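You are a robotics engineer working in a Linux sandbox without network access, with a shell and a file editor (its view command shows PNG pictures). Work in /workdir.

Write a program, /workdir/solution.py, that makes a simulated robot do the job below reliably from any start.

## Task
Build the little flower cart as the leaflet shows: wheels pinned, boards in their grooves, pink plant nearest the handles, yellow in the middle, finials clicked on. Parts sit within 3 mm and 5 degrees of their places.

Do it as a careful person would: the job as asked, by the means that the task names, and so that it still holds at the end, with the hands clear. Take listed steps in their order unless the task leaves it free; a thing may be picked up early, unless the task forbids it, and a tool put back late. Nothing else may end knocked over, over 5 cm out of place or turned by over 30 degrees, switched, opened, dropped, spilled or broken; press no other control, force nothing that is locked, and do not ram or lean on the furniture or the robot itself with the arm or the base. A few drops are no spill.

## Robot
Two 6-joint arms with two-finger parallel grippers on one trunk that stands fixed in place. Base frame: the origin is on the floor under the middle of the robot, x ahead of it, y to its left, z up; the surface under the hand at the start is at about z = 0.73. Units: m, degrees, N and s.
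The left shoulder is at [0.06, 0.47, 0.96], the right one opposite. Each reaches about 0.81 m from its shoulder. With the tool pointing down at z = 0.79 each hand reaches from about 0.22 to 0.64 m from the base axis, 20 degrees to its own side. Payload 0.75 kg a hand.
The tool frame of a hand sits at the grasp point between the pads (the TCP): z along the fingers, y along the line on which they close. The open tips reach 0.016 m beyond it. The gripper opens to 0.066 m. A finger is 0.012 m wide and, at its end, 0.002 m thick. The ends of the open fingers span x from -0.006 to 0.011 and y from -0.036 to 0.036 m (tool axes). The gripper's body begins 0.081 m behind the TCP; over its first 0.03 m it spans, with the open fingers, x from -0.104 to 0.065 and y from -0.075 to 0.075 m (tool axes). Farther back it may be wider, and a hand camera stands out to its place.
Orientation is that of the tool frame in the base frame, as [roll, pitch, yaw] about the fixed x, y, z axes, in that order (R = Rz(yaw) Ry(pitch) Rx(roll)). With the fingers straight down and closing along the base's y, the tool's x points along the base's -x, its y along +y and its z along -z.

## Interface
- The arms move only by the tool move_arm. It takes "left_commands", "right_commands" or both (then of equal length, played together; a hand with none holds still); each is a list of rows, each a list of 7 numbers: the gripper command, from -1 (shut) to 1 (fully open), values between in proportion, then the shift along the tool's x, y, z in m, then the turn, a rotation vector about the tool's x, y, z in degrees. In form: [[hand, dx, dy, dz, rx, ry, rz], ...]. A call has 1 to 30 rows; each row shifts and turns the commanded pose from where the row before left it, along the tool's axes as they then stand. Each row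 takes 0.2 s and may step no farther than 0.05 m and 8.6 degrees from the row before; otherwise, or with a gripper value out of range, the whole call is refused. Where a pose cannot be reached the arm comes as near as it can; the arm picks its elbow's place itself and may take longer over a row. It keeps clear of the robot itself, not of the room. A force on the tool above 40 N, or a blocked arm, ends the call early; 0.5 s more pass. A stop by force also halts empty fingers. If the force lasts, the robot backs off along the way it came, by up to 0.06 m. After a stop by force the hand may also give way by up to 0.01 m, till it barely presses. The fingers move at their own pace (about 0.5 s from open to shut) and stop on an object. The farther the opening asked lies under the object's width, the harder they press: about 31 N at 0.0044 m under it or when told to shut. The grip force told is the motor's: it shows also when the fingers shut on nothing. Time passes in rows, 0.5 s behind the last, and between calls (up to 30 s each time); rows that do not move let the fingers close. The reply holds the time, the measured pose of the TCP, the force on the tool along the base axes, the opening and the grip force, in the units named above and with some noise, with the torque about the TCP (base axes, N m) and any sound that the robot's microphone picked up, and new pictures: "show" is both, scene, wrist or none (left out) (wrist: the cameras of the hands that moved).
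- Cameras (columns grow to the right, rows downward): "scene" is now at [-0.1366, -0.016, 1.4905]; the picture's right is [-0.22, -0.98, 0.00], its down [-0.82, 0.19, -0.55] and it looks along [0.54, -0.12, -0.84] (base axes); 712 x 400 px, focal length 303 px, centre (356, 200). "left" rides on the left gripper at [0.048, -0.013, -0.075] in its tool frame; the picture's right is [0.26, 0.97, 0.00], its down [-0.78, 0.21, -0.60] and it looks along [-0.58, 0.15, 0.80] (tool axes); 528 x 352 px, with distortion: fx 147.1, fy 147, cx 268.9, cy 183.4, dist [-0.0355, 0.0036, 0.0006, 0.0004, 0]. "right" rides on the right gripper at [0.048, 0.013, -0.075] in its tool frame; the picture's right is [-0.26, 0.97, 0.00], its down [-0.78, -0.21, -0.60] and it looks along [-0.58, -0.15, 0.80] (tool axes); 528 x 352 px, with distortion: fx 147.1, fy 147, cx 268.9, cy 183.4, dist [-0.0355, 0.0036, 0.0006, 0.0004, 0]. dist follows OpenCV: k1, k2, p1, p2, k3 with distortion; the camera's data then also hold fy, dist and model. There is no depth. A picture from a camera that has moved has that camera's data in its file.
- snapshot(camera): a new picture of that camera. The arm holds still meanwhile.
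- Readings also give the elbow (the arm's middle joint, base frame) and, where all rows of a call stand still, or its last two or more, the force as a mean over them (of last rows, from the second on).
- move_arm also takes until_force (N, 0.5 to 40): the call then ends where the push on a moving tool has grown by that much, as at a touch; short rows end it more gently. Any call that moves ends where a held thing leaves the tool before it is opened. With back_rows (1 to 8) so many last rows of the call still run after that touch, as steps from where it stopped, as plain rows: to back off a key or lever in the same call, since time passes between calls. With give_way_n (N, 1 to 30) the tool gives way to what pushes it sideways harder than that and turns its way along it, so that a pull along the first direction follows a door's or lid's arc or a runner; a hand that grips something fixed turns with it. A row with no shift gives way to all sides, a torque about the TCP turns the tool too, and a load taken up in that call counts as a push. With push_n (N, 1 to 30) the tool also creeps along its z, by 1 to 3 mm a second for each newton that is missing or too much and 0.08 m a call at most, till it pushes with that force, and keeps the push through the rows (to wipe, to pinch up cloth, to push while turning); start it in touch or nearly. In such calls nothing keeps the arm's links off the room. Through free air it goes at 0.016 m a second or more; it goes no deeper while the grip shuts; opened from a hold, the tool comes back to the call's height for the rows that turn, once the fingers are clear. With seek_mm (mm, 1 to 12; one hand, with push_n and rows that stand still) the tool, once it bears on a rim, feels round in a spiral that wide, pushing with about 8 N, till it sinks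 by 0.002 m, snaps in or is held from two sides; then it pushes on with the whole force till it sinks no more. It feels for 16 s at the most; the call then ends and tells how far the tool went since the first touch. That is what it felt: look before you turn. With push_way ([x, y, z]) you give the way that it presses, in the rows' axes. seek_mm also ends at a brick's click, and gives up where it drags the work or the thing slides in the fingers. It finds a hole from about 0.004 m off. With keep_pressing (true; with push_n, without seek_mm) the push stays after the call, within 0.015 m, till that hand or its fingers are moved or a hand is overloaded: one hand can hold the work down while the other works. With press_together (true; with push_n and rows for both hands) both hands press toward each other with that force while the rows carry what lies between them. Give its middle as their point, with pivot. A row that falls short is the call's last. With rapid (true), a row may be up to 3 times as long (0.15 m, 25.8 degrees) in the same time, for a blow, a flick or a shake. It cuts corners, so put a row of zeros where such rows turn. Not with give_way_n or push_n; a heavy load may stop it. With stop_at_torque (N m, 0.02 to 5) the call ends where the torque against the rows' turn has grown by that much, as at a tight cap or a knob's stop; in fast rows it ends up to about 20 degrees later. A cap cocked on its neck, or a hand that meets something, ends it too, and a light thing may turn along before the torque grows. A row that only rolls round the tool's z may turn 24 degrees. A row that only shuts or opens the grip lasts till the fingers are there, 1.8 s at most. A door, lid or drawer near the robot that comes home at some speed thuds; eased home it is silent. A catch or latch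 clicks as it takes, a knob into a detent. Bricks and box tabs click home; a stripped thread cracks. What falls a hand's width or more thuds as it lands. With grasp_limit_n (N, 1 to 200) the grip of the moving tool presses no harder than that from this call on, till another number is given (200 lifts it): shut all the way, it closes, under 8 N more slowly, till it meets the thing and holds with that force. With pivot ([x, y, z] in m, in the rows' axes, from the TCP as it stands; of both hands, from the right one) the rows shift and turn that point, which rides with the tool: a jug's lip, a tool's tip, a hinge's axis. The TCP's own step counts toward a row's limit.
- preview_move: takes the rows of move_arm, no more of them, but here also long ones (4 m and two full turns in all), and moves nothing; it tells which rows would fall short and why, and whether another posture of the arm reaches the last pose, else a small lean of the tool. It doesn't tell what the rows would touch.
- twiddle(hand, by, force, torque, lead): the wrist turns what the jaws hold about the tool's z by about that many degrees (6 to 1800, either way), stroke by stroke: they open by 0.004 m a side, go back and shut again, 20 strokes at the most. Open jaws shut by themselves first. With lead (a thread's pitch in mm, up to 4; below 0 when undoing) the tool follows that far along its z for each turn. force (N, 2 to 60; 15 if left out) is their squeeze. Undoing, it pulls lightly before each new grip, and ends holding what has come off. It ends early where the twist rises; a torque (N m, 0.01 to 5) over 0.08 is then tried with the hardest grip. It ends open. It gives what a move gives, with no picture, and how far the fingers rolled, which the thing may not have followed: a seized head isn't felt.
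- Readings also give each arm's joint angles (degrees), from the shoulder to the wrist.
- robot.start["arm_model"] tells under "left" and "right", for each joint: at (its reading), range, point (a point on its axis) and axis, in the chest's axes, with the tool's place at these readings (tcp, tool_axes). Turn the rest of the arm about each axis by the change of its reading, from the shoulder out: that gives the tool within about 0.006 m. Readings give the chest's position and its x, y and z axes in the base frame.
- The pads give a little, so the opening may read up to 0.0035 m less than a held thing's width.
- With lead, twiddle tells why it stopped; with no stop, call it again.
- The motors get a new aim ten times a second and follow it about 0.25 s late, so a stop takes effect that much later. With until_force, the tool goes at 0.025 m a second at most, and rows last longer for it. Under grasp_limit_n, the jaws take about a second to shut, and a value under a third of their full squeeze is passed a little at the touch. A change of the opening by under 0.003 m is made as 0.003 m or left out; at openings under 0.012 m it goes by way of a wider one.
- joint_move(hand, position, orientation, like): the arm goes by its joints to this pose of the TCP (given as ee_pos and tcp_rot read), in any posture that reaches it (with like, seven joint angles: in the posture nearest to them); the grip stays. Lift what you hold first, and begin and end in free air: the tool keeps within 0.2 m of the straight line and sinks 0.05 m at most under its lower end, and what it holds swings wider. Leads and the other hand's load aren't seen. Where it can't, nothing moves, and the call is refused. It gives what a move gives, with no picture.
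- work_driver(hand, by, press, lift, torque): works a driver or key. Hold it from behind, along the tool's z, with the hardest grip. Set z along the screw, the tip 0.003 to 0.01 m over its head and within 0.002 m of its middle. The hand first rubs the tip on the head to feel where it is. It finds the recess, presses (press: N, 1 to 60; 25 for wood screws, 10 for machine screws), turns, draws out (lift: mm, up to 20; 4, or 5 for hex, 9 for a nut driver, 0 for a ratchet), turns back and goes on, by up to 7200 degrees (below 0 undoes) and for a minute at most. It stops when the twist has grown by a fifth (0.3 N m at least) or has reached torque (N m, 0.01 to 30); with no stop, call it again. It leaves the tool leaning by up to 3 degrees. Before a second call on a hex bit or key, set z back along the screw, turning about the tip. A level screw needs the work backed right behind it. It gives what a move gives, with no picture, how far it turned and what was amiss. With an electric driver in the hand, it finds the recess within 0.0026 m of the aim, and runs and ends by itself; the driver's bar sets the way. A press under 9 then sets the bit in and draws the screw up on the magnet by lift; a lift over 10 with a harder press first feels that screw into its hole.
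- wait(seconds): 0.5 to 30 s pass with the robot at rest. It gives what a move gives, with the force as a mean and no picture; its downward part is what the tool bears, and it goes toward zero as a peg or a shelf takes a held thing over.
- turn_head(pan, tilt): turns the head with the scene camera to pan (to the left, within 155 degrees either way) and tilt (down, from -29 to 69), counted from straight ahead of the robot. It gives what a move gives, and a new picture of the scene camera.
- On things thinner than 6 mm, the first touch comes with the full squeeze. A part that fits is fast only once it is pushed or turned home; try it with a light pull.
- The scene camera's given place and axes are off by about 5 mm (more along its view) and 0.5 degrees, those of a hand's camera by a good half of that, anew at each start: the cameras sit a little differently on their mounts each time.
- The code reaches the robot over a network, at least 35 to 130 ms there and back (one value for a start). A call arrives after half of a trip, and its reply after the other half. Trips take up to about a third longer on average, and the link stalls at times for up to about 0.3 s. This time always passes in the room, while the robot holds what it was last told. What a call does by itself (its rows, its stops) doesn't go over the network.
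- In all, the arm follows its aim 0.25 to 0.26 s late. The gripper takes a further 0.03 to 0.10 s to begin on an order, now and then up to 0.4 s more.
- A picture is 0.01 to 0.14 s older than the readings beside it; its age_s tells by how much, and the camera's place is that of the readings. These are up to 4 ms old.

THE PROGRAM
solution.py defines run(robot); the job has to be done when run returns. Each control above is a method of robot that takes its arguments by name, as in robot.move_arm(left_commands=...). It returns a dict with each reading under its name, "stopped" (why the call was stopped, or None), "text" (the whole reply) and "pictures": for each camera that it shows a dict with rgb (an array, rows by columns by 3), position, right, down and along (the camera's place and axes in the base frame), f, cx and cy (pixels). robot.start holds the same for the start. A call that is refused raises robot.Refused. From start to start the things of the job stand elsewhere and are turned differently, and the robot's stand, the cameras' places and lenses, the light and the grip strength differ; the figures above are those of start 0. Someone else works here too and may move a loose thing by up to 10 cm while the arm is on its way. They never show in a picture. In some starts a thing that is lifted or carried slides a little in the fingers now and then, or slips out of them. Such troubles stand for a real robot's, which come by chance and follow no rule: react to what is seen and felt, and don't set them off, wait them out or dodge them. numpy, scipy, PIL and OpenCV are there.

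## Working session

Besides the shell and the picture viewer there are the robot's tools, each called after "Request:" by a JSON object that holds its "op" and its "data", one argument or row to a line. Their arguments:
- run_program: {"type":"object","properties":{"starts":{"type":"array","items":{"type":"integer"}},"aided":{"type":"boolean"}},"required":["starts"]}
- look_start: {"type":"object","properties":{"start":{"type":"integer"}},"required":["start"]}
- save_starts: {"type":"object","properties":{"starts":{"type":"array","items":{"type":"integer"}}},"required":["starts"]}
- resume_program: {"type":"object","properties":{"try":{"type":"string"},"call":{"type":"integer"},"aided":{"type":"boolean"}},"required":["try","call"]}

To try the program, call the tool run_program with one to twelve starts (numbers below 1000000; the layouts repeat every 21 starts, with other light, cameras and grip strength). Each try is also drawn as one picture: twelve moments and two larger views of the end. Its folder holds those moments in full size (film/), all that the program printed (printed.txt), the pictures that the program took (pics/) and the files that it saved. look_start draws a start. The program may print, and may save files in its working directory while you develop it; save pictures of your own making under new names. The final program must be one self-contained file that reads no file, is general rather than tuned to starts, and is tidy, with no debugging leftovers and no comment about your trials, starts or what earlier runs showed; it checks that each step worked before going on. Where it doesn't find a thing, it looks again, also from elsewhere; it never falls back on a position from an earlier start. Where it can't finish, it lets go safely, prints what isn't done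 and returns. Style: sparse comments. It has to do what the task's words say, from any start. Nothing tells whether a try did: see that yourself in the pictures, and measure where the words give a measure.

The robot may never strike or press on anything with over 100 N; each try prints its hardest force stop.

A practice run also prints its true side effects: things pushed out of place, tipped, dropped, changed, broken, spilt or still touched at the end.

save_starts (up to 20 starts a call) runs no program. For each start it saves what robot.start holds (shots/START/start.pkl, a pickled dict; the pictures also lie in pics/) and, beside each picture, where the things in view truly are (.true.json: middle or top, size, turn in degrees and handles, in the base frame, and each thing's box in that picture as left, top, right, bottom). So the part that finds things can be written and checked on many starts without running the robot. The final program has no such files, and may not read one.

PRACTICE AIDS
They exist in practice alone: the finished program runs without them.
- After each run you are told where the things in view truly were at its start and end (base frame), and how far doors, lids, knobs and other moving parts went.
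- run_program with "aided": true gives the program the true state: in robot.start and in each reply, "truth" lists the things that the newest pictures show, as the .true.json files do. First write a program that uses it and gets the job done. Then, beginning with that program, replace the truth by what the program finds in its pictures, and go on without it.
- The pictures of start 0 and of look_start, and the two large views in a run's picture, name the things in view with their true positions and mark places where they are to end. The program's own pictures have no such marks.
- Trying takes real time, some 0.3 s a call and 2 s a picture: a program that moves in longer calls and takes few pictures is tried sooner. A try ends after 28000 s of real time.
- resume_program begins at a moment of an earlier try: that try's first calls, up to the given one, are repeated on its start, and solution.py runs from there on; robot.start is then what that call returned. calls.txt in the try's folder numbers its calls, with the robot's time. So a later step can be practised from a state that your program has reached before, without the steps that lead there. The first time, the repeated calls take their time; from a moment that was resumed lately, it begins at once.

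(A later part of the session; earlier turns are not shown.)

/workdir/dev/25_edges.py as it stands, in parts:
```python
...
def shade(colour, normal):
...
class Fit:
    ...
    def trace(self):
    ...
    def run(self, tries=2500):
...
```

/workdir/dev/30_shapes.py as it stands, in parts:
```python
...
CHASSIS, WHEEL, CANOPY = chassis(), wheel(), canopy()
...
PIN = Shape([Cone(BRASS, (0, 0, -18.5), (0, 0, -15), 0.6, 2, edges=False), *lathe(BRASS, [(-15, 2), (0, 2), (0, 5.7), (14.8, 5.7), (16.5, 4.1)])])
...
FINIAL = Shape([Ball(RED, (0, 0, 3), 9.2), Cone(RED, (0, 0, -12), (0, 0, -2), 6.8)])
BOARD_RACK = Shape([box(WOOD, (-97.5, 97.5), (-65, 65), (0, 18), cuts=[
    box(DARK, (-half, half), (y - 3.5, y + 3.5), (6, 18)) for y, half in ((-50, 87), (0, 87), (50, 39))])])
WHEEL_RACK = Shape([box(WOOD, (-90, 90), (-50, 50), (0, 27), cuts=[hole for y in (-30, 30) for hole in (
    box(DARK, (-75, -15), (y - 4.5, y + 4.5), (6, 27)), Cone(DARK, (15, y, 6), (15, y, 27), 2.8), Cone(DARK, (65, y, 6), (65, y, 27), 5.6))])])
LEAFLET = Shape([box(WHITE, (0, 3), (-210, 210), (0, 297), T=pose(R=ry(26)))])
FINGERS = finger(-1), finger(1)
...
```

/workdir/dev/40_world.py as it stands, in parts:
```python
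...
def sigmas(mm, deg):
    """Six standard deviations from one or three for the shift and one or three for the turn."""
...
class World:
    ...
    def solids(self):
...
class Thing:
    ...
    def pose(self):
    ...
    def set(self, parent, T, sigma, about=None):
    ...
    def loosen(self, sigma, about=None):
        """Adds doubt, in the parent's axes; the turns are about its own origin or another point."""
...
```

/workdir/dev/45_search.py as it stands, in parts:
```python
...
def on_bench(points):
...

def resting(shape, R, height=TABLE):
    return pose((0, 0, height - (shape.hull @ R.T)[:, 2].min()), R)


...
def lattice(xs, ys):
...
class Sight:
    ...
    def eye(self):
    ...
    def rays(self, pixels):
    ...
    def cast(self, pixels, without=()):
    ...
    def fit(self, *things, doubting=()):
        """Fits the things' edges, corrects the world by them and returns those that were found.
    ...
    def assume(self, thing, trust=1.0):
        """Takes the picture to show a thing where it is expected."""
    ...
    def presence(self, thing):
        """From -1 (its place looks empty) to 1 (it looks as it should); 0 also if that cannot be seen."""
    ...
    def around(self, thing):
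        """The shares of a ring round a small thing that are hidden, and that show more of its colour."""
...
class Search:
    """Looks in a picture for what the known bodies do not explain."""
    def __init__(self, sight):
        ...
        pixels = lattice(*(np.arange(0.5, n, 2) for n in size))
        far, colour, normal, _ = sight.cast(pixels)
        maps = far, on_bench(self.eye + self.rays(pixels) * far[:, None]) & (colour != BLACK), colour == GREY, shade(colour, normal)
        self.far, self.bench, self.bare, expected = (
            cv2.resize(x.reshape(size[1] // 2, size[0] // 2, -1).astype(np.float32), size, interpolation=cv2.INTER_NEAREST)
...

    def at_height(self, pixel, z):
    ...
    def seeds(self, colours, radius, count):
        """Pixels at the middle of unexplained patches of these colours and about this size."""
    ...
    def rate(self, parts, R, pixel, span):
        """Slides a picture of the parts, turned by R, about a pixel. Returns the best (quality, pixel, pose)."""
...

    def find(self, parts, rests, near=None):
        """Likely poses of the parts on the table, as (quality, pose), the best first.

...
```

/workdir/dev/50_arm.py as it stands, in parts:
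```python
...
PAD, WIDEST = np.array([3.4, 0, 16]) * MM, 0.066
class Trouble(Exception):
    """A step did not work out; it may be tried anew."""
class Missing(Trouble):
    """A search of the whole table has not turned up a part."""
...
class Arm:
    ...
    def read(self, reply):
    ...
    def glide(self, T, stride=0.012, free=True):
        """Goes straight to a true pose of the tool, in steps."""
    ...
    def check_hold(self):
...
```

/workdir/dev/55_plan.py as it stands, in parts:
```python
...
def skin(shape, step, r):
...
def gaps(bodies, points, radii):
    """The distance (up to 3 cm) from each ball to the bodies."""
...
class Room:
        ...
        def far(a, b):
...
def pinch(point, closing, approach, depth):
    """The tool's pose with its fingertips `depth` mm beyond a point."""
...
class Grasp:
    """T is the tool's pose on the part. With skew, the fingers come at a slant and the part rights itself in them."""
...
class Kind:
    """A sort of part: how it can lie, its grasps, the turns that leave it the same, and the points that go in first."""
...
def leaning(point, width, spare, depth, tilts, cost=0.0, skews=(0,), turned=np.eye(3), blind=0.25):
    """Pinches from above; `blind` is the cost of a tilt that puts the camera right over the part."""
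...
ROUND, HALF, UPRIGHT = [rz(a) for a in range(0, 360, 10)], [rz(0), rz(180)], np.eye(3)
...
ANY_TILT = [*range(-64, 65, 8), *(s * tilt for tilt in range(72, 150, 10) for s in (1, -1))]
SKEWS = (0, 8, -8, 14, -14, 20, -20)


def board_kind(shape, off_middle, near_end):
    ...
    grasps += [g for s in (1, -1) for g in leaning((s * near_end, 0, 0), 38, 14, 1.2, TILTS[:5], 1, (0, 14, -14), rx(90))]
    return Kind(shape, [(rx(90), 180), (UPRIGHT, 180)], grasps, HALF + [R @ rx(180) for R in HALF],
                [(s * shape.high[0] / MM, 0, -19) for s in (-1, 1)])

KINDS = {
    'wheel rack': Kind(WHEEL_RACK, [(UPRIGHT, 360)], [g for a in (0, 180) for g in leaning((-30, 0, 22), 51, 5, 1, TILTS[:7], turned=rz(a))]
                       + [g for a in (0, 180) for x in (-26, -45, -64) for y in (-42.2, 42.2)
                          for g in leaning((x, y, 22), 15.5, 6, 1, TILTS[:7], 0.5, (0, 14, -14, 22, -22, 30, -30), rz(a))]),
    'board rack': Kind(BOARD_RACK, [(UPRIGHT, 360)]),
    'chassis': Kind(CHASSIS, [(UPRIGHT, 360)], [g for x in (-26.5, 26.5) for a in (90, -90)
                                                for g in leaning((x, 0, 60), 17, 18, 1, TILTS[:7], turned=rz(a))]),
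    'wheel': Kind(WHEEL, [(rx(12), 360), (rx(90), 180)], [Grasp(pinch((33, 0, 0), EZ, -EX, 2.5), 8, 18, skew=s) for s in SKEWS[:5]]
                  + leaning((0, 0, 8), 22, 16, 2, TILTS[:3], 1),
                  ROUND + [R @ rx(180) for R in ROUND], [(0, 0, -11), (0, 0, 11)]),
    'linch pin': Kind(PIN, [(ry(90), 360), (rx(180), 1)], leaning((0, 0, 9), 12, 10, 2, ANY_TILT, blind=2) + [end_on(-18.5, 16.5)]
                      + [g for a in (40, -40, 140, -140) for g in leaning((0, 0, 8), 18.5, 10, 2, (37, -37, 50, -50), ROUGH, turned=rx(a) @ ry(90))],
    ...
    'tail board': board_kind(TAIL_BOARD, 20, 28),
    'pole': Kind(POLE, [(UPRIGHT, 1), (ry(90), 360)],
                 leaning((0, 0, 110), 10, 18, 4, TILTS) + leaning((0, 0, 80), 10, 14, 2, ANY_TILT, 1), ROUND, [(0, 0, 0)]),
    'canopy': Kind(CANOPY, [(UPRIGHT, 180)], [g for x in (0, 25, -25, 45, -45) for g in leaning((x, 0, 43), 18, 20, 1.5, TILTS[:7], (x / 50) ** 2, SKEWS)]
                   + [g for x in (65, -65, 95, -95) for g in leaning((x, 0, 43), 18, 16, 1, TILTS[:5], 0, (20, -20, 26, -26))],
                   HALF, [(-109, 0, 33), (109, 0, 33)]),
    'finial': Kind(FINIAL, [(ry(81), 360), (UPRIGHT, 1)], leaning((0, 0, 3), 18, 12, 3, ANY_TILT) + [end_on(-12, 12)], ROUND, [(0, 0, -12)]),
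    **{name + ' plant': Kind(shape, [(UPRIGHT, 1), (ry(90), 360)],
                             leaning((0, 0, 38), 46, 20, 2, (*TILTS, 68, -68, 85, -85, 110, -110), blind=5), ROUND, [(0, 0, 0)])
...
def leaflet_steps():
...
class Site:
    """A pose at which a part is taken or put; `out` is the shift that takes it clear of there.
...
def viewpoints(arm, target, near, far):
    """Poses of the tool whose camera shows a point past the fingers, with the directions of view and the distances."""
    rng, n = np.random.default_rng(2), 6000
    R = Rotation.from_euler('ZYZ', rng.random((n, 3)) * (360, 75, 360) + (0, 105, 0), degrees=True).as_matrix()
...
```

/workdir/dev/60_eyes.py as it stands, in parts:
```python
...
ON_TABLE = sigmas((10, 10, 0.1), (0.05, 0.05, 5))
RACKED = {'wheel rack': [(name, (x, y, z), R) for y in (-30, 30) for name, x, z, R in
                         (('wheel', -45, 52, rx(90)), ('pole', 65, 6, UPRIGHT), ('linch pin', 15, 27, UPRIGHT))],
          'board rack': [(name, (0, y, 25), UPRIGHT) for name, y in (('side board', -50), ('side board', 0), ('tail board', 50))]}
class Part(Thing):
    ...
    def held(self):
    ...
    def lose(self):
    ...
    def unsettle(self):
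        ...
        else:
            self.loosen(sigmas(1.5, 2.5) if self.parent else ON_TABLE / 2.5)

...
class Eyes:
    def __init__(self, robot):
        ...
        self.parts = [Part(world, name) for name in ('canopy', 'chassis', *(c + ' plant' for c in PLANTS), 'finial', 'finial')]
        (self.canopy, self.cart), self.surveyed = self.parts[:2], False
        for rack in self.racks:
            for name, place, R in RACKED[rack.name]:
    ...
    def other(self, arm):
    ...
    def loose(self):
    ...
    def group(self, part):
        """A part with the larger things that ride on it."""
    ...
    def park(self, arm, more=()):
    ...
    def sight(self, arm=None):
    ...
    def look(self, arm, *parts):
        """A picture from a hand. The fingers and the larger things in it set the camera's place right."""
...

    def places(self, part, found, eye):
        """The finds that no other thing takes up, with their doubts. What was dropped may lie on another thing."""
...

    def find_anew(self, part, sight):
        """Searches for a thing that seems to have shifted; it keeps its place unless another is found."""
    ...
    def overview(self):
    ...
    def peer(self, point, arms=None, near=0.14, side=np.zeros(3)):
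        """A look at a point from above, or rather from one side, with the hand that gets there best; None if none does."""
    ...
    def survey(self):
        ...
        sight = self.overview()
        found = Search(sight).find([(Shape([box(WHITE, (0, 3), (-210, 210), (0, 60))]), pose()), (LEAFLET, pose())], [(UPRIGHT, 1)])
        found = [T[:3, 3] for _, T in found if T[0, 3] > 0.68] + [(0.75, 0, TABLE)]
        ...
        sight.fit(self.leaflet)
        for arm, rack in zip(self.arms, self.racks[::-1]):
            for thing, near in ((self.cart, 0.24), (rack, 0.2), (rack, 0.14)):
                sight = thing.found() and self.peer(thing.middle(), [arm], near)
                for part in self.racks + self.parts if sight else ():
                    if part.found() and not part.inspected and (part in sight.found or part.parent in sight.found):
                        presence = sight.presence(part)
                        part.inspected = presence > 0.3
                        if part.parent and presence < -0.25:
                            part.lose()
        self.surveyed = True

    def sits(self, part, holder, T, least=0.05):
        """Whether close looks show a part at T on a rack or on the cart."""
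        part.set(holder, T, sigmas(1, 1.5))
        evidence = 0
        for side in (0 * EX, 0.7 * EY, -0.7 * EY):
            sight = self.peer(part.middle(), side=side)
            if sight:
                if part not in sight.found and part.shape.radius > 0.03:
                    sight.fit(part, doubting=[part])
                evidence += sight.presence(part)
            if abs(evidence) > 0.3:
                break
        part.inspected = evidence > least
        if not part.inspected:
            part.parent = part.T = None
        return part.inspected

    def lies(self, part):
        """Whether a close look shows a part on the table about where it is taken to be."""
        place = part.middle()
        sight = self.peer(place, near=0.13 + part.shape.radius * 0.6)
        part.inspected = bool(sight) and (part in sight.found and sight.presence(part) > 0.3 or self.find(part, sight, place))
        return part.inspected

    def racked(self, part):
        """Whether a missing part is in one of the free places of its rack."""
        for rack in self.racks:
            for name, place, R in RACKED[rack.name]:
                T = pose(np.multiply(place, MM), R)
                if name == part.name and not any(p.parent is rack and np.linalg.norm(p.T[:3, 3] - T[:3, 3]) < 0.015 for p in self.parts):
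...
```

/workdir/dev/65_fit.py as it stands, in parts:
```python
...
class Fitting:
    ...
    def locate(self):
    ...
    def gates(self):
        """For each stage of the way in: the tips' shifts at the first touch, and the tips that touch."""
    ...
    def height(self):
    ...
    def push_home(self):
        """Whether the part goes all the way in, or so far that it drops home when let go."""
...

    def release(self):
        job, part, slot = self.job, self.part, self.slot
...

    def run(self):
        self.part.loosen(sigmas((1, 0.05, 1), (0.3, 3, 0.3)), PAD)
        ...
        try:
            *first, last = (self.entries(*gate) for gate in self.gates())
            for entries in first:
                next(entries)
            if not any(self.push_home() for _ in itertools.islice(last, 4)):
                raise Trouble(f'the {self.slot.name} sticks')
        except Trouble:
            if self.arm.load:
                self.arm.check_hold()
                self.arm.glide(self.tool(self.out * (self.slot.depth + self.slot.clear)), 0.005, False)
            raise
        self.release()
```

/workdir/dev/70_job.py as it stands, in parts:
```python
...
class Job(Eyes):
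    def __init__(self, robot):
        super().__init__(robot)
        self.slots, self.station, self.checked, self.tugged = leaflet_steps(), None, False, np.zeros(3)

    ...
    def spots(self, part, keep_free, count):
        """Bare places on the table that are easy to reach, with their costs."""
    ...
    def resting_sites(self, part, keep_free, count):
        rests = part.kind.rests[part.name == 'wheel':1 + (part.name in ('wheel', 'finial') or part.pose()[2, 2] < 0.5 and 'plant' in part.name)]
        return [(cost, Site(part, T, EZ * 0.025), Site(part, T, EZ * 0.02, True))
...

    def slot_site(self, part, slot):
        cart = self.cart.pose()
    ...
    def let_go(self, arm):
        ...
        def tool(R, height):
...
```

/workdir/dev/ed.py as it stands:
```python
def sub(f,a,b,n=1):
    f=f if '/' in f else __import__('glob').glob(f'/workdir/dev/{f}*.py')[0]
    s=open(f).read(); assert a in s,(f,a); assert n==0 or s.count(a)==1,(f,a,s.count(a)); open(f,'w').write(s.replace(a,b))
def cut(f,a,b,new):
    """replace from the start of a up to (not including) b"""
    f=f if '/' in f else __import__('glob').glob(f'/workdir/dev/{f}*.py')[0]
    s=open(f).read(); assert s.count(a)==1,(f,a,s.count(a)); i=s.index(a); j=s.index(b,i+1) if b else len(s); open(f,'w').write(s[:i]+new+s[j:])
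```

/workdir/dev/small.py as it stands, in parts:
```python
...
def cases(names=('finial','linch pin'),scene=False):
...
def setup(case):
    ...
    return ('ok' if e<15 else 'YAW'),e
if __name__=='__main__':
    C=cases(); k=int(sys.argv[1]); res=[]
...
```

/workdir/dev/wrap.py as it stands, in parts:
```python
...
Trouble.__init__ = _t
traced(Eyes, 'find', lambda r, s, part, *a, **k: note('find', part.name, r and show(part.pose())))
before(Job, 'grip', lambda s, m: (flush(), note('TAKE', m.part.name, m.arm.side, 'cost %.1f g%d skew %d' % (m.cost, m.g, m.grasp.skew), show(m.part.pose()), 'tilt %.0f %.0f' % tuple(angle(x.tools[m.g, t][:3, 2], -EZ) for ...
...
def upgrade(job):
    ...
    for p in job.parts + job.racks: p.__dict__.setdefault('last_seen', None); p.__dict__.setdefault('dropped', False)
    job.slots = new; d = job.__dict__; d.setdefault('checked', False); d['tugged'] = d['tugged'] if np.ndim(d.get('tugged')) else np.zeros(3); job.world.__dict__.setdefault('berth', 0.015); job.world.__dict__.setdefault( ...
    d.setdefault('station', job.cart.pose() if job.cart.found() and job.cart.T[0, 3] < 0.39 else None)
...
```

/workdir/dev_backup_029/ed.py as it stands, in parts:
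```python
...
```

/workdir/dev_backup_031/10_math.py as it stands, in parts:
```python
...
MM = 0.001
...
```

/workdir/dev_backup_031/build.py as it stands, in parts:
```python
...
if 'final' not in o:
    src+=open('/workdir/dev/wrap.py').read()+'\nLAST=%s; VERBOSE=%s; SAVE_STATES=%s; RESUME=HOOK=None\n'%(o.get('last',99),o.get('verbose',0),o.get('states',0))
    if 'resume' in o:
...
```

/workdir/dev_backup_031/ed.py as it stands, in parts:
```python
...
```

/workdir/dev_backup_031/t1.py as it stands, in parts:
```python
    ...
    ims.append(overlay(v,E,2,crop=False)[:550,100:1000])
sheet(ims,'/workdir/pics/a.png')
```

```bash
cd /workdir && cp -r dev dev_backup_034 && cat > /tmp/e1.py <<'EOF'
exec(open('/workdir/dev/ed.py').read())
# search
sub('45',"""        far, colour, normal, _ = sight.cast(pixels)
        maps = far, on_bench(self.eye + self.rays(pixels) * far[:, None]) & (colour != BLACK), colour == GREY, shade(colour, normal)
""","""        far, colour, normal, which = sight.cast(pixels)
        printed = np.isin(which, [i for i, thing in enumerate(sight.world.solids()) if thing.shape is LEAFLET])
        bench = on_bench(self.eye + self.rays(pixels) * far[:, None]) & (colour != BLACK) & ~printed
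        maps = far, bench, colour == GREY, shade(colour, normal)
""")
cut('45',"    def find(self, parts, rests, near=None):",None,'''    def find(self, parts, rests, near=None, least=0):
        """Likely poses of the parts on the table, as (quality, pose), the best first. The first part carries the others."""
        found, radius = [], parts[0][0].radius
        colours = {int(c) for shape, _ in parts for c in shape.colour} - {DARK, WHITE} or {WHITE}
        for seed, rest in itertools.product(self.seeds(colours, radius, 6 if radius > 0.1 else 10), rests):
            if near is not None and np.linalg.norm(self.at_height(seed, near[2]) - near) > 0.04 + radius:
                continue
            quality, pixel, T = max((self.rate(parts, R, seed, 0.5) for R in rest.turns(15)), key=lambda r: r[0])
            for step in (8, 4) if quality > -0.1 else ():
                quality, pixel, T = max((self.rate(parts, rz(yaw) @ T[:3, :3], pixel, step / 50)
                                         for yaw in (0, -step, step)), key=lambda r: r[0])
            if quality > least and on_bench(T[:3, 3]):
                found.append((quality, T))
        return sorted(found, key=lambda r: -r[0])
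''')
sub('45','''def resting(shape, R, height=TABLE):
    return pose((0, 0, height - (shape.hull @ R.T)[:, 2].min()), R)
''','''def resting(shape, R):
    return pose((0, 0, TABLE - (shape.hull @ R.T)[:, 2].min()), R)


class Rest:
    """A way to lie on the table, the same again after `period` degrees, with the cost of putting a part down so."""

    def __init__(self, R, period, cost=0):
        self.R, self.period, self.cost = R, period, cost

    def turns(self, step):
        return [rz(yaw) @ self.R for yaw in range(0, self.period, step)]
''')
# kinds
sub('55',"Kind(shape, [(rx(90), 180), (UPRIGHT, 180)], grasps","Kind(shape, [Rest(rx(90), 180), Rest(UPRIGHT, 180, 15)], grasps")
sub('55',"Kind(WHEEL_RACK, [(UPRIGHT, 360)]","Kind(WHEEL_RACK, STANDING")
sub('55',"Kind(BOARD_RACK, [(UPRIGHT, 360)]","Kind(BOARD_RACK, STANDING")
sub('55',"""Kind(CHASSIS, [(UPRIGHT, 360)], [g for x in (-26.5, 26.5) for a in (90, -90)
                                                for g in""","""Kind(CHASSIS, STANDING, [g for x in (-26.5, 26.5) for a in (90, -90)
                                        for g in""")
sub('55',"""Kind(WHEEL, [(rx(12), 360), (rx(90), 180)], [Grasp(pinch((33, 0, 0), EZ, -EX, 2.5), 8, 18, skew=s) for s in SKEWS[:5]]
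                  + leaning""","""Kind(WHEEL, [Rest(rx(12), 360, 20), Rest(rx(90), 180)],
                  [Grasp(pinch((33, 0, 0), EZ, -EX, 2.5), 8, 18, skew=s) for s in SKEWS[:5]] + leaning""")
sub('55',"Kind(PIN, [(ry(90), 360), (rx(180), 1)], leaning","Kind(PIN, [Rest(ry(90), 360), Rest(rx(180), 1, 30)],\n                      leaning")
sub('55',"[(UPRIGHT, 1), (ry(90), 360)],\n                 leaning((0, 0, 110)","[Rest(UPRIGHT, 1, 20), Rest(ry(90), 360)],\n                 leaning((0, 0, 110)")
sub('55',"Kind(CANOPY, [(UPRIGHT, 180)], [g","Kind(CANOPY, [Rest(UPRIGHT, 180)],\n                   [g")
sub('55',"Kind(FINIAL, [(ry(81), 360), (UPRIGHT, 1)], leaning","Kind(FINIAL, [Rest(ry(81), 360), Rest(UPRIGHT, 1)],\n                   leaning")
sub('55',"Kind(shape, [(UPRIGHT, 1), (ry(90), 360)],","Kind(shape, [Rest(UPRIGHT, 1), Rest(ry(90), 360, 12)],")
sub('55',"SKEWS = (0, 8, -8, 14, -14, 20, -20)\n","SKEWS, STANDING = (0, 8, -8, 14, -14, 20, -20), [Rest(UPRIGHT, 360)]\n")
cut('55',"    rng, n = np.random.default_rng(2), 6000",None,'''    rng, n = np.random.default_rng(2), 10000
    R = Rotation.from_euler('ZYZ', rng.random((n, 3)) * (360, 75, 360) + (0, 105, 0), degrees=True).as_matrix()
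    down, distance = rng.uniform(5, 62, n) * DEG, rng.uniform(near, far, n)
    ray = unit(np.c_[-np.sin(down), rng.uniform(-0.6, 0.6, n) * down, np.cos(down)])
    fingers = [(shape, pose((0, s * WIDEST / 2, 0))) for s, shape in zip((-1, 1), FINGERS)]
    past = np.min([gaps(fingers, arm.mount[:3, 3] + ray * d, 0.14 * d) for d in (0.05, 0.07, 0.09, 0.105)], 0) > 0
    tools = np.tile(np.eye(4), (n, 1, 1))
    tools[:, :3, :3] = R
    tools[:, :3, 3] = target - np.einsum('nij,nj->ni', R, arm.mount[:3, 3] + ray * distance[:, None])
    return tools[past], np.einsum('nij,nj->ni', R, ray)[past], distance[past]
''')
cut('70',"        rests = part.kind.rests[part.name","    def slot_site",'''        return [(cost + rest.cost, Site(part, T, EZ * 0.025), Site(part, T, EZ * 0.02, True))
                for cost, spot in self.spots(part, keep_free, count) for rest in part.kind.rests for R in rest.turns(20)
                for T in [shifted(resting(part.shape, R), spot)]]

''')
# eyes
sub('60',"""        (self.canopy, self.cart), self.surveyed = self.parts[:2], False
""","""        (self.canopy, self.cart), self.slots = self.parts[:2], leaflet_steps()
        self.surveyed, self.chance = False, np.random.default_rng(0)
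""")
sub('70',"self.slots, self.station, self.checked, self.tugged = leaflet_steps(), None, False, np.zeros(3)","self.station, self.checked, self.tugged = None, False, np.zeros(3)")
cut('60',"    def places(self, part, found, eye):","    def find_anew",'''    def places(self, part, found, sight):
        """The finds that no other thing takes up, with their doubts. What was dropped may lie on another thing."""
        others, points = [p for p in self.racks + self.parts if p.found() and p is not part], skin(part.shape, 0.008, 0)[:, :3]
        for quality, T in found:
            middle, rise = put(T, part.shape.centre), 0
            if part.dropped:
                towards, bodies = (sight.eye() - middle) / (sight.eye() - middle)[2], [(p.shape, p.pose()) for p in others]
                while gaps(bodies, put(T, points) + towards * rise, 0).min() < -0.002:
                    rise += 0.003
                T = shifted(T, towards * rise)
            if all(gaps([(p.shape, p.pose())], middle[None], 0)[0] > (0.01 if p.name == part.name or sight.camera is self.head else 0.002)
                   for p in others if p.name == part.name or not part.dropped):
                yield quality, T, ON_TABLE + (rise > 0) * sigmas((0, 0, 8), (10, 10, 0))

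    def choose(self, part, sight, rivals):
        """Sets a part at that one of some (pose, doubt) which the edges bear out best; the first has an advantage."""
        def score(T, sigma):
            part.set(None, T, sigma)
            if part.shape.radius < 0.05:
                part.loosen(sigmas(0, (0, 0, 15)))
                sight.assume(part, 0.06)
            return sight.trace(*self.group(part)).run(1000).score

        if part is self.cart or part in self.racks:
            rivals = [(T @ pose(R=R), sigma) for T, sigma in rivals for R in HALF]
        kept, scores = self.world.P.copy(), []
        for rival in rivals:
            scores.append(score(*rival))
            self.world.P = kept.copy()
        scores[0] = 1.08 * scores[0] + 0.7
        self.scores = scores
        score(*rivals[np.argmax(scores)])

    def find(self, part, sight, near=None):
        """Searches a picture for a part on the table."""
        riders, close = [(p.shape, p.T) for p in self.parts if p.parent is part], sight.camera is not self.head
        part.lose()
        found = list(self.places(part, Search(sight).find([(part.shape, pose())] + riders, part.kind.rests, near), sight))
        for quality, T, sigma in found[:4]:
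            self.choose(part, sight, [(T, sigma)] + [(U, s) for q, U, s in found if close and quality - 0.25 < q < quality
                                                     and np.linalg.norm(put(U, part.shape.centre) - put(T, part.shape.centre)) < 0.012])
            fits = sight.fit(part)
            hidden, alike = sight.around(part) if part.shape.radius < 0.03 else (0, 0)
            if alike < 0.1 and (fits or not close) and sight.presence(part) + quality > (0.25 if close or not fits else 0.14):
                part.inspected = close and hidden < 0.2
                self.world.strangers = [s for s in self.world.strangers if s.distance(part.middle()[None])[0] > 0.005]
                return True
        part.T = None
        return False

''')
sub('60',"(LEAFLET, pose())], [(UPRIGHT, 1)])","(LEAFLET, pose())], [Rest(UPRIGHT, 1)])")
EOF
python /tmp/e1.py && sed -n 1,200p dev/25_edges.py
```

```text
# ---------------------------------------------------------------- model edges against picture edges

def shade(colour, normal):
    return np.log(COLOURS[colour] * (0.63 + 0.37 * normal[..., 2:]) + 25)


class Edges:
    """The visible edge points of some of the bodies, with the step in colour expected across each."""

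    def __init__(self, view, cam, bodies, wanted):
        eye, lines = cam[:3, 3], []
        for k, (shape, T) in enumerate(bodies[i] for i in wanted):
            far = max(np.linalg.norm(put(T, shape.centre) - eye), 0.08)
            step = 2.0 ** (round(2 * np.log2(3 * far / view.f[0])) / 2)
            local, tangent = shape.outline(put(inv(T), eye), step)
            lines.append((np.full(len(local), k), local, *put(inv(cam) @ T, [local, local + tangent * step / 100])))
        owner, local, p, beside = map(np.concatenate, zip(*lines))
        uv = view.project(p)
        run = (view.project(beside) - uv) * 100
        keep = view.shows(p) & (np.linalg.norm(run, axis=1) > 0.3)
        owner, local, uv, run, far = owner[keep], local[keep], uv[keep], run[keep], np.linalg.norm(p[keep], axis=1)
        normal, body = unit(run) @ [[0, 1], [-1, 0]], np.take(wanted, owner)

        def look(k, side):
            at = np.r_[uv[k] - side * normal[k], uv[k] + side * normal[k]]
            return zip(*(np.split(x, 2) for x in cast(bodies, eye, view.rays(at) @ cam[:3, :3].T)))

        (ta, ca, na, wa), (tb, cb, nb, wb) = look(slice(None), 0.06)
        slack = 0.001 + far * 0.012
        on = ((wa == body) & (abs(ta - far) < slack)) | ((wb == body) & (abs(tb - far) < slack))
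        marked = (ca != cb) | ((abs(ta - tb) > 0.004) | ((na * nb).sum(1) < 0.75)) & (ca != BRASS)
        k = np.flatnonzero(on & marked & (np.minimum(ta, tb) > far - slack) & ((ca != BLACK) | (cb != BLACK)))
        (_, ca2, na2, _), (_, cb2, nb2, _) = look(k, 1.7)
        ca, cb, na, nb = ca[k], cb[k], na[k], nb[k]
        clean = (ca == ca2) & (cb == cb2) & ((na * na2).sum(1) > 0.45) & ((nb * nb2).sum(1) > 0.45)
        change = shade(cb, np.where(clean[:, None], nb2, nb)) - shade(ca, np.where(clean[:, None], na2, na))
        light = change.mean(1, keepdims=True)
        hue, unknown = change - light, (ca * cb == UNKNOWN) & (np.maximum(ca, cb) != BLACK)
        tint = np.linalg.norm(hue, axis=1)
        self.either = np.where(unknown, tint < 0.25, (tint < 0.12) & (abs(light[:, 0]) < 0.2))
        self.shiny = ((ca == BRASS) | (cb == BRASS)) & (np.maximum(ca, cb) != BLACK)
        self.way = unit(np.where(self.either[:, None], 1, hue + 0.3 * light * ~(unknown | self.shiny)[:, None]))
        self.expected = np.maximum((change * self.way).sum(1), 0.2)
        self.weight = np.minimum(np.linalg.norm(run[k], axis=1) / 3, 1) * np.where(clean, 1, 0.3) / (1 + self.either)
        self.owner, self.local, self.uv, self.normal = owner[k], local[k], uv[k], normal[k]
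        self.seen = np.bincount(self.owner, self.weight, len(wanted))
        self.trust = self.weight / (1 + self.seen[self.owner] / 150)

    def match(self, view, reach):
        """Three candidate offsets (px along the normal) for each point, and their strengths."""
        steps, n = np.arange(-2 * reach - 1, 2 * reach + 2) / 2, self.normal[:, None]
        at = self.uv[:, None] + n * steps[:, None]
        s = ((view.sample(view.log, at + n) - view.sample(view.log, at - n)) * self.way[:, None]).sum(-1)
        s = np.where(self.either[:, None], abs(s), s)
        s = s / (abs(s) + 0.35 * self.expected[:, None])
        peak = np.where((s[:, 1:-1] >= s[:, :-2]) & (s[:, 1:-1] > s[:, 2:]), s[:, 1:-1], 0)
        best = np.argsort(-peak, 1)[:, :3]
        strength, where = np.take_along_axis(peak, best, 1), steps[1:-1][best]
        fine = where[..., None] + np.arange(-5, 6) / 2
        at = self.uv[:, None, None] + n[:, None] * fine[..., None]
        raw = view.sample(view.linear, at)
        if self.shiny.any():
            raw[self.shiny] = np.einsum('nijk,nk->nij', view.sample(view.log, at[self.shiny]), self.way[self.shiny])[..., None]
        slope = ((raw[:, :, 4:] - raw[:, :, :-4]) * (raw[:, :, 8:9] - raw[:, :, 2:3])).sum(-1)
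        j = slope[..., 1:-1].argmax(-1)[..., None]
        a, b, c = (np.take_along_axis(slope, j + i, -1)[..., 0] for i in range(3))
        sub = np.clip(0.5 * (a - c) / np.minimum(a - 2 * b + c, -1e-12), -1, 1)
        return where + (j[..., 0] - 2 + sub) / 2, np.where(strength > 0.3, strength, 0)


class Fit:
    """Nudges a camera and some bodies (six numbers each in y, prior covariance `spread`) till the edges agree.

    `riders` are the bodies that move with the camera. `match` is the share of the edges that was found.
    """

    def __init__(self, view, cam, bodies, wanted, spread, riders):
        self.view, self.cam, self.bodies, self.wanted, self.riders = view, cam, bodies, wanted, riders
        self.spread = self.after = spread
        self.firm, self.y = np.linalg.inv(spread), np.zeros(len(spread))
        self.match = self.score = self.vague = 0.0
        self.matches, self.good = np.zeros(len(wanted)), np.zeros(len(wanted), bool)
        self.trace()

    def placed(self, y):
        return nudged(self.cam, y[:6]), [nudged(self.bodies[i][1], d) for i, d in zip(self.wanted, y[6:].reshape(-1, 6))]

    def trace(self):
        cam, poses = self.placed(self.y)
        bodies = [(shape, poses[self.wanted.index(i)] if i in self.wanted else cam @ inv(self.cam) @ T if i in self.riders else T)
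                  for i, (shape, T) in enumerate(self.bodies)]
        self.edges = Edges(self.view, cam, bodies, self.wanted)
        self.seen = self.edges.seen.sum()

    def pixels(self, y):
        """Where the edge points fall for y, and how they move with it."""
        (cam, poses), e, n = self.placed(y), self.edges, len(self.edges.owner)
        T = np.array(poses)[e.owner]
        points = np.einsum('nij,nj->ni', T[:, :3, :3], e.local) + T[:, :3, 3]
        p = put(inv(cam), points)
        uv = self.view.project(p)
        D = np.stack([self.view.project(p + 1e-5 * axis) - uv for axis in cam[:3, :3]], -1) / 1e-5
        J = np.zeros((n, 2, len(poses) + 1, 6))
        J[:, :, 0] = -np.concatenate([D, cross((points - cam[:3, 3])[:, None], D)], -1)
        J[np.arange(n), :, e.owner + 1] = np.concatenate([D, cross((points - T[:, :3, 3])[:, None], D)], -1)
        return uv, J.reshape(n, 2, len(y))

    def refine(self, y, reach, scales):
        """Robust least squares on the picture's edges within reach (px); returns y and its score."""
        e = self.edges
        e.uv = self.pixels(y)[0]
        found, strength = e.match(self.view, reach)
        rows = np.arange(len(found))
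        for scale in scales:
            uv, J = self.pixels(y)
            J = np.einsum('nij,ni->nj', J, e.normal)
            miss = found - ((uv - e.uv) * e.normal).sum(1)[:, None]
            like = strength ** 2 / (1 + (miss / scale) ** 2) ** 2
            best = like.argmax(1)
            self.miss, self.like = miss[rows, best], like[rows, best]
            w = e.trust * self.like / max(scale, 0.6) ** 2
            self.after = np.linalg.inv(self.firm + (J.T * w) @ J)
            y = y + self.after @ (J.T @ (w * self.miss) - self.firm @ y)
        return y, (e.weight * self.like).sum() - 0.5 * y @ self.firm @ y

    def settle(self, y):
        if self.vague > 4:
            y = self.refine(y, 7, (4, 3))[0]
        return self.refine(self.refine(y, 4, (2.5, 1.5))[0], 2, (1, 0.8))

    def foreseen(self, trust=1.0):
        """The covariance that a good picture would leave."""
        J = np.einsum('nij,ni->nj', self.pixels(self.y)[1], self.edges.normal)
        return np.linalg.inv(self.firm + trust * (J.T * self.edges.trust) @ J)

    def guesses(self, root, weights, tries):
        """A few well separated values of y that suit the picture, by an annealed random search along the columns of root."""
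        rng, e = np.random.default_rng(1), self.edges
        k = rng.choice(len(weights), min(np.count_nonzero(weights), 250), replace=False, p=weights / weights.sum())
        uv, J = self.pixels(self.y)
        across = np.einsum('nij,ni->nj', J[k], e.normal[k]) @ root / np.sqrt(len(k))
        _, size, modes = np.linalg.svd(across, full_matrices=False)
        self.vague = max(self.vague, size[0])
        if size[0] < 1:
            return []
        size, root = size[size > 0.4], root @ modes[size > 0.4].T
        move = (J[k] @ root).reshape(-1, len(size))
        probe = (e.normal[k][:, :, None] * e.way[k][:, None]).reshape(-1, 6).astype(np.float32)
        blurs = [blur for blur in (4, 4, 3, 3, 2, 2, 1.5, 1.5, 1) if blur < max(size[0] * 0.7, 1.6)]
        z = rng.normal(size=(50 + int(tries * min(1, size[0] / 8) ** 1.5), len(size))) * 1.5 * (size > min(blurs[0] / 2, size[0] / 3))
        for blur in blurs:
            at = uv[k] + (z @ move.T).reshape(len(z), -1, 2)
            s = sum(np.einsum('ijk,jk->ij', self.view.sample(g, at), probe[:, 3 * i:3 * i + 3])
                    for i, g in enumerate(self.view.slopes(blur)))
            s = np.where(e.either[k], abs(s), s)
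            score = (s / (abs(s) + 0.35 * e.expected[k])).mean(1) - 0.002 * (z * z).sum(1)
            rest, kept = z[np.argsort(-score)[:300]], []
            while len(rest) and len(kept) < 6 * blur:
                kept.append(rest[0])
                rest = rest[np.linalg.norm((rest - rest[0]) * size, axis=1) > blur]
            z = np.repeat(kept, 40, 0)
            jitter = rng.normal(size=z.shape) * np.minimum(0.6 * blur / size, 0.7) * (rng.random(z.shape) < size / blur)
            z += jitter * (np.arange(len(z)) % 40 > 0)[:, None]
        return [self.y + root @ z for z in kept[:4]]

    def choose(self, trials):
        self.y = max(trials, key=lambda trial: trial[1])[0]

    def polish(self):
        e = self.edges
        self.y, self.score = self.refine(self.y, 3, (1.2, 0.8, 0.6, 0.5))
        hit = (self.like > 0.04) & (abs(self.miss) < 0.8)
        hits, total = (np.bincount(e.owner, e.weight ** 2 * counted, len(e.seen)) for counted in (hit, 1))
        self.match, self.matches = hits.sum() / total.sum(), hits / (total + 1e-9)

    def run(self, tries=2500):
        if self.seen > 2:
            self.choose(map(self.settle, [self.y] + self.guesses(np.linalg.cholesky(self.spread), self.edges.trust, tries)))
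            self.trace()
        if self.seen <= 2:
            return self
        self.polish()
        e = self.edges
        if self.vague > 3:
            for k in np.flatnonzero((self.matches < 0.75) & (e.seen > 12) & (len(e.seen) > 1)):
                own = slice(6 * k + 6, 6 * k + 12)
                root = 1.3 * np.eye(len(self.y))[:, own] @ np.linalg.cholesky(np.linalg.inv(self.firm[own, own]))
                guesses = self.guesses(root, e.trust * (e.owner == k), tries)[:2]
                self.choose(self.refine(y, 3, (2, 1.2, 0.8)) for y in [self.y] + guesses)
            self.choose([self.refine(self.y, 2, (1, 0.8)), self.settle(self.y)])
            self.polish()
        self.good = (e.seen > 3) & (self.matches > min(0.38 + 0.02 * self.vague, 0.55))
        self.good &= e.seen[self.good].sum() > max(min(3 + 2 * self.vague, 30), 0.25 * self.seen)
        if self.good.any() and not self.good[e.owner].all():
            e.trust *= self.good[e.owner]
            self.y = self.refine(self.y, 2, (0.6, 0.5))[0]
        return self
```

```bash
cd /workdir && cat > /tmp/e2.py <<'EOF'
exec(open('/workdir/dev/ed.py').read())
cut('60',"    def choose(self, part, sight, rivals):","    def find(self",'''    def choose(self, part, sight, rivals):
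        """Sets a part at that one of some (pose, doubt) which the edges bear out best; the first has an advantage."""
        def place(T, sigma):
            self.world.P = kept.copy()
            part.set(None, T, sigma)
            if part.shape.radius < 0.05:
                part.loosen(sigmas(0, (0, 0, 15)))
                sight.assume(part, 0.06)
            return sight.trace(*self.group(part))

        if part is self.cart or part in self.racks:
            rivals = [(T @ pose(R=R), sigma) for T, sigma in rivals for R in HALF]
        kept = self.world.P
        first, *scores = self.scores = [place(*rival).run(1000).score if rivals[1:] else 0 for rival in rivals]
        place(*rivals[np.argmax([1.08 * first + 0.7, *scores])])

''')
cut('60',"        for arm, rack in zip(self.arms, self.racks[::-1]):",None,'''        for arm, rack in zip(self.arms, self.racks[::-1]):
            for thing, near in ((self.cart, 0.24), (rack, 0.2), (rack, 0.14)):
                sight = thing.found() and self.peer(thing.middle(), [arm], near)
                if sight and near == 0.2:
                    self.shows(rack, sight, rack.middle())
                for part in self.racks + self.parts if sight else ():
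                    if part.found() and not part.inspected and (part in sight.found or part.parent in sight.found):
                        presence = sight.presence(part)
                        part.inspected = presence > 0.3
                        if part.parent and presence < -0.25:
                            part.lose()
        for part in self.loose():
            with contextlib.suppress(Missing):
                if not part.found():
                    self.inspect(part)
        self.surveyed = True

    def sits(self, part, holder, T, least=0.05):
        """Whether close looks show a part at T on a rack or on the cart."""
        part.set(holder, T, sigmas(1, 1.5))
        evidence = 0
        for side in (0 * EX, 0.7 * EY, -0.7 * EY):
            sight = self.peer(part.middle(), side=side)
            if sight:
                if part not in sight.found and part.shape.radius > 0.03:
                    sight.fit(part, doubting=[part])
                evidence += sight.presence(part)
            if abs(evidence) > 0.3:
                break
        part.inspected = evidence > least
        if not part.inspected:
            part.parent = part.T = None
        return part.inspected

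    def shows(self, part, sight, place):
        """Whether a close picture shows a part on the table near a place."""
        if part not in sight.found or sight.presence(part) < 0.3:
            return self.find(part, sight, place)
        if part in self.racks:
            self.choose(part, sight, [(part.T, ON_TABLE / 4)])
            sight.fit(*self.group(part))
        part.inspected = True
        return True

    def aslant(self, slope):
        return slope * rz(self.chance.uniform(0, 360))[:, 0]

    def lies(self, part, place):
        """Whether close looks show a part on the table near a place."""
        for slope in (0.1, 0.5):
            sight = self.peer(place, near=0.13 + part.shape.radius * 0.6, side=self.aslant(slope))
            if sight and self.shows(part, sight, place) and part.inspected:
                return True
        part.inspected = bool(sight) and part.found()
        return part.inspected

    def stowed(self, part):
        """Whether a missing part is in a free place of its rack, or in its slot if it was last seen there."""
        places = [(rack, pose(np.multiply(place, MM), R)) for rack in self.racks for name, place, R in RACKED[rack.name] if name == part.name]
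        places += [(self.cart, slot.T) for slot in self.slots if slot.name == part.name and self.cart.found() and part.last_seen is not None
                   and np.linalg.norm(put(self.cart.pose(), slot.T[:3, 3]) - part.last_seen) < 0.03 + part.shape.radius]
        for holder, T in places:
            self.inspect(holder)
            taken = any(p.found() and p.name == part.name and np.linalg.norm((p.pose() - holder.pose() @ T)[:3, 3]) < 0.015 for p in self.parts)
            if not taken and self.sits(part, holder, T):
                return True
        return False

    def inspect(self, part):
        """Makes sure of a part from close by; searches for it if it is not there."""
        if part.held():
            return
        if part.parent:
            self.inspect(part.parent)
        if part.found() and (part.inspected or (self.sits(part, part.parent, part.T) if part.parent else self.lies(part, part.middle()))):
            return
        hint = part.last_seen
        for attempt in range(2):
            sight = self.overview()
            if part.found() and self.lies(part, part.middle()):
                return
            part.lose()
            part.last_seen = hint
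            if not attempt and hint is not None and self.stowed(part):
                return
        leads = [T[:2, 3] for _, T, _ in self.places(part, Search(sight).find([(part.shape, pose())], part.kind.rests, least=-0.15), None)]
        places = lattice((0.3, 0.48, 0.66), (-0.2, -0.4, 0, 0.2, 0.4, 0.56))
        if hint is not None:
            leads, places = [hint[:2], *leads], sorted(places, key=lambda place: np.linalg.norm(place - hint[:2]))
        leads = [lead for i, lead in enumerate(leads) if all(np.linalg.norm(lead - earlier) > 0.05 for earlier in leads[:i])]
        for place in [*leads[:4], *places]:
            sight = self.peer(np.r_[place, TABLE + 0.01], near=0.18, side=self.aslant(0.25))
            if sight and self.find(part, sight) and (part.inspected or self.lies(part, part.middle())):
                return
            part.lose()
        part.last_seen = hint
        if not self.stowed(part):
            raise Missing(f'the {part.name} is not to be seen')
''')
cut('60',"    def places(self, part, found, sight):","    def choose",'''    def places(self, part, sight, near=None, room=0.002, least=0):
        """Where a picture may show a part, clear of other things, as (quality, pose, doubt). What was dropped may lie on them."""
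        others, points = [p for p in self.racks + self.parts if p.found() and p is not part], skin(part.shape, 0.008, 0)[:, :3]
        riders = [(p.shape, p.T) for p in self.parts if p.parent is part]
        for quality, T in Search(sight).find([(part.shape, pose())] + riders, part.kind.rests, near, least):
            middle, rise = put(T, part.shape.centre), 0
            if part.dropped:
                towards, bodies = (sight.eye() - middle) / (sight.eye() - middle)[2], [(p.shape, p.pose()) for p in others]
                while gaps(bodies, put(T, points) + towards * rise, 0).min() < -0.002:
                    rise += 0.003
                T = shifted(T, towards * rise)
            if all(gaps([(p.shape, p.pose())], middle[None], 0)[0] > (0.01 if p.name == part.name else room)
                   for p in others if p.name == part.name or not part.dropped):
                yield quality, T, ON_TABLE + (rise > 0) * sigmas((0, 0, 8), (10, 10, 0))

''')
sub('60',"""        riders, close = [(p.shape, p.T) for p in self.parts if p.parent is part], sight.camera is not self.head
        part.lose()
        found = list(self.places(part, Search(sight).find([(part.shape, pose())] + riders, part.kind.rests, near), sight))
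""","""        part.lose()
        close = sight.camera is not self.head
        found = list(self.places(part, sight, near, 0.002 if close else 0.01))
""")
sub('60',"self.places(part, Search(sight).find([(part.shape, pose())], part.kind.rests, least=-0.15), None)]","self.places(part, sight, room=-0.003, least=-0.15)]")
sub('60',"self.loosen(sigmas(1.5, 2.5) if self.parent else ON_TABLE / 2.5)","self.loosen(sigmas(1, min(0.1 / self.shape.radius, 2.5)) if self.parent else ON_TABLE / 2.5)")
cut('65',"    def release(self):","    def run(self):",'''    def seat(self):
        """Takes the part to be in its slot: a wheel stays where it is on the axle, the others drop home."""
        axial = (self.shifts @ self.out).mean() if self.slot.name == 'wheel' else 0
        self.part.set(self.base, shifted(self.home, self.out * axial), sigmas(0.6, min(0.003 / self.part.shape.radius ** 2, 2)))
        return self.part.T

    def proud(self):
        return (self.locate() @ self.out).max() > self.slot.slack + 0.0009

    def release(self):
        job, part, slot, seated = self.job, self.part, self.slot, self.seat()
        slot.part, slot.fast, part.last_seen = part, False, part.middle()
        job.let_go(self.arm)
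        self.cart.loosen(ON_TABLE / 5)
        evidence = sum(job.look(arm, part).presence(part) for arm in self.cameras)
        job.park(job.other(self.arm))
        if (evidence < 0.15 or self.proud()) and not job.sits(part, self.base, seated):
            raise Trouble(f'the {slot.name} has not stayed in its place')
        if self.proud() and slot.redone < 2:
            slot.part, slot.redone = None, slot.redone + 1
            raise Trouble(f'the {slot.name} is not home')

''')
cut('65',"        try:\n            *first, last",None,'''        try:
            *first, last = (self.entries(*gate) for gate in self.gates())
            for entries in first:
                next(entries)
            if not any(self.push_home() for _ in itertools.islice(last, 4)):
                raise Trouble(f'the {self.slot.name} sticks')
        except Trouble:
            with contextlib.suppress(Trouble):
                if self.arm.load:
                    self.arm.check_hold()
                    self.arm.glide(self.tool(self.out * (self.slot.depth + self.slot.clear)), 0.005, False)
            if not self.arm.load and self.height() < self.slot.depth:
                self.seat()
            raise
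        self.release()
''')
sub('dev/wrap.py',"d.setdefault('checked', False);","d.setdefault('checked', False); d.setdefault('chance', np.random.default_rng(0));")
sub('dev/wrap.py',"traced(Eyes, 'find',","traced(Eyes, 'choose', lambda r, s, p, sight, rivals: sight.lines.append('<%s %s>' % (p.name.split()[0][:6], np.round(s.scores, 1).tolist())) if len(s.scores) > 1 and hasattr(sight, 'lines') else 0)\ntraced(Eyes, 'find',")
EOF
python /tmp/e2.py && python dev/build.py && (OMP_NUM_THREADS=1 python dev/small.py 0 > /tmp/s0.txt 2>&1 & OMP_NUM_THREADS=1 python dev/small.py 1 > /tmp/s1.txt 2>&1; wait; cat /tmp/s0.txt /tmp/s1.txt)
```

```text
50 032_start3 280 linch pin [0.532, -0.24, 0.736] YAW 86 True <linch [5.4, 5.4]> linch 0.84/30~0.1 ; (linch 0.53) 0.8s
52 032_start3 2027 finial [0.576, 0.433, 0.739] YAW 63 True <finial [6.9, 6.4, 7.0, 2.3, 2.0, 1.9]> finial 1.00/25~0.2 ; (finial 0.66) 0.8s
80 034_start35 1838 finial [0.626, 0.55, 0.739] REST 90 False <finial [2.0, 2.2, 2.5, 2.1]> finial 0.69/13~0.7 ; (finial 0.44) 0.6s
45 Counter({'ok': 42, 'YAW': 2, 'REST': 1}) median 1.2723052893326212
63 034_start21 1373 finial [0.601, 0.041, 0.739] YAW 81 True <finial [2.2, 1.9, 4.2, 4.1]> finial 0.75/25~0.4 ; (finial 0.67) 0.7s
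79 034_start35 1676 finial [0.642, 0.518, 0.74] REST 90 False <finial [2.5, 2.4, 3.3, 3.3]> finial 0.76/13~0.3 ; (finial 0.41) 0.6s
81 034_start35 1871 finial [0.625, 0.547, 0.739] REST 90 False <finial [2.0, 1.6]> finial 0.73/11~0.5 ; (finial 0.47) 0.4s
45 Counter({'ok': 42, 'REST': 2, 'YAW': 1}) median 0.9728354976442688
```

```bash
cd /workdir && cat > /tmp/v63.py <<'EOF'
exec(open('/workdir/dev/small.py').read().split("if __name__")[0])
C=cases(); ims=[]
for i in map(int,sys.argv[1:]):
    case=C[i]; job,part,s=setup(case); s.lines=[]
    part.lose(); F=list(job.places(part,s,np.array(case[4])))
    print(case,[(round(q,2),show(T), round(heading(T[:3,2]))) for q,T,_ in F])
    job.find(part,s,np.array(case[4])); print(s.lines, show(part.T), heading(part.T[:3,2]))
    uv=s.view.project(put(inv(s.camera.pose()),part.middle()[None]))[0]
    x0,y0=int(uv[0]-25),int(uv[1]-25); im=cv2.resize(s.view.rgb[y0:y0+50,x0:x0+50].clip(0,255).astype(np.uint8),None,fx=10,fy=10,interpolation=cv2.INTER_CUBIC); raw=im.copy()
    f=s.trace(part)
    for p in f.edges.uv: cv2.circle(im,tuple(int(x) for x in (p+0.5-(x0,y0))*10),2,(0,255,0),-1)
    ims.append(np.vstack([raw,im]))
Image.fromarray(np.hstack(ims)).save('/workdir/pics/a.png')
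EOF
python /tmp/v63.py 63 62 61
```

```text
('034_start21', 1373, 15, 'finial', [0.601, 0.041, 0.739], -144.0) [(np.float64(0.6), '[604.9 47.6 742.0 | 0.0 0.0 -4.0]', 0), (np.float64(0.6), '[605.0 47.9 742.0 | 0.0 0.0 0.0]', 0), (np.float64(0.59), '[605.4 48.9 738.6 | -0.0 81.0 -45.0]', -45), (np.float64(0.59), '[605.3 48.9 738.6 | 0.0 81.0 -49.0]', -49)]
['<finial [2.2, 1.9, 4.2, 4.1]>', 'finial 0.75/25~0.4', ';', '(finial 0.67)'] [605.6 48.6 738.6 | -0.0 81.0 -44.7] -44.661673640303555
('034_start21', 1322, 15, 'finial', [0.607, 0.045, 0.739], 159.0) [(np.float64(0.59), '[611.0 51.4 742.0 | 0.0 0.0 -12.0]', 0), (np.float64(0.58), '[611.1 51.4 742.0 | 0.0 0.0 -12.0]', 0), (np.float64(0.56), '[611.0 51.7 738.6 | 0.0 81.0 -22.0]', -22), (np.float64(0.56), '[610.2 52.5 738.6 | 0.0 81.0 -22.0]', -22)]
['<finial [1.6, 2.0, 4.9, 3.7]>', 'finial 0.86/25~0.2', ';', '(finial 0.65)'] [611.1 51.9 738.6 | 0.0 81.0 -22.5] -22.491837643728616
('034_start21', 1309, 15, 'finial', [0.597, 0.478, 0.739], -61.0) [(np.float64(0.74), '[595.4 485.0 738.6 | -0.0 81.0 124.0]', 124), (np.float64(0.74), '[595.3 485.1 738.6 | -0.0 81.0 124.0]', 124), (np.float64(0.68), '[593.8 486.2 742.0 | 0.0 0.0 0.0]', 0), (np.float64(0.68), '[594.0 486.3 742.0 | 0.0 0.0 -8.0]', 0)]
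['<finial [5.1, 4.9, 1.2, 1.5]>', 'finial 1.00/26~0.2', ';', '(finial 0.75)'] [595.3 485.2 738.6 | 0.0 81.0 121.4] 121.42920465028281
```

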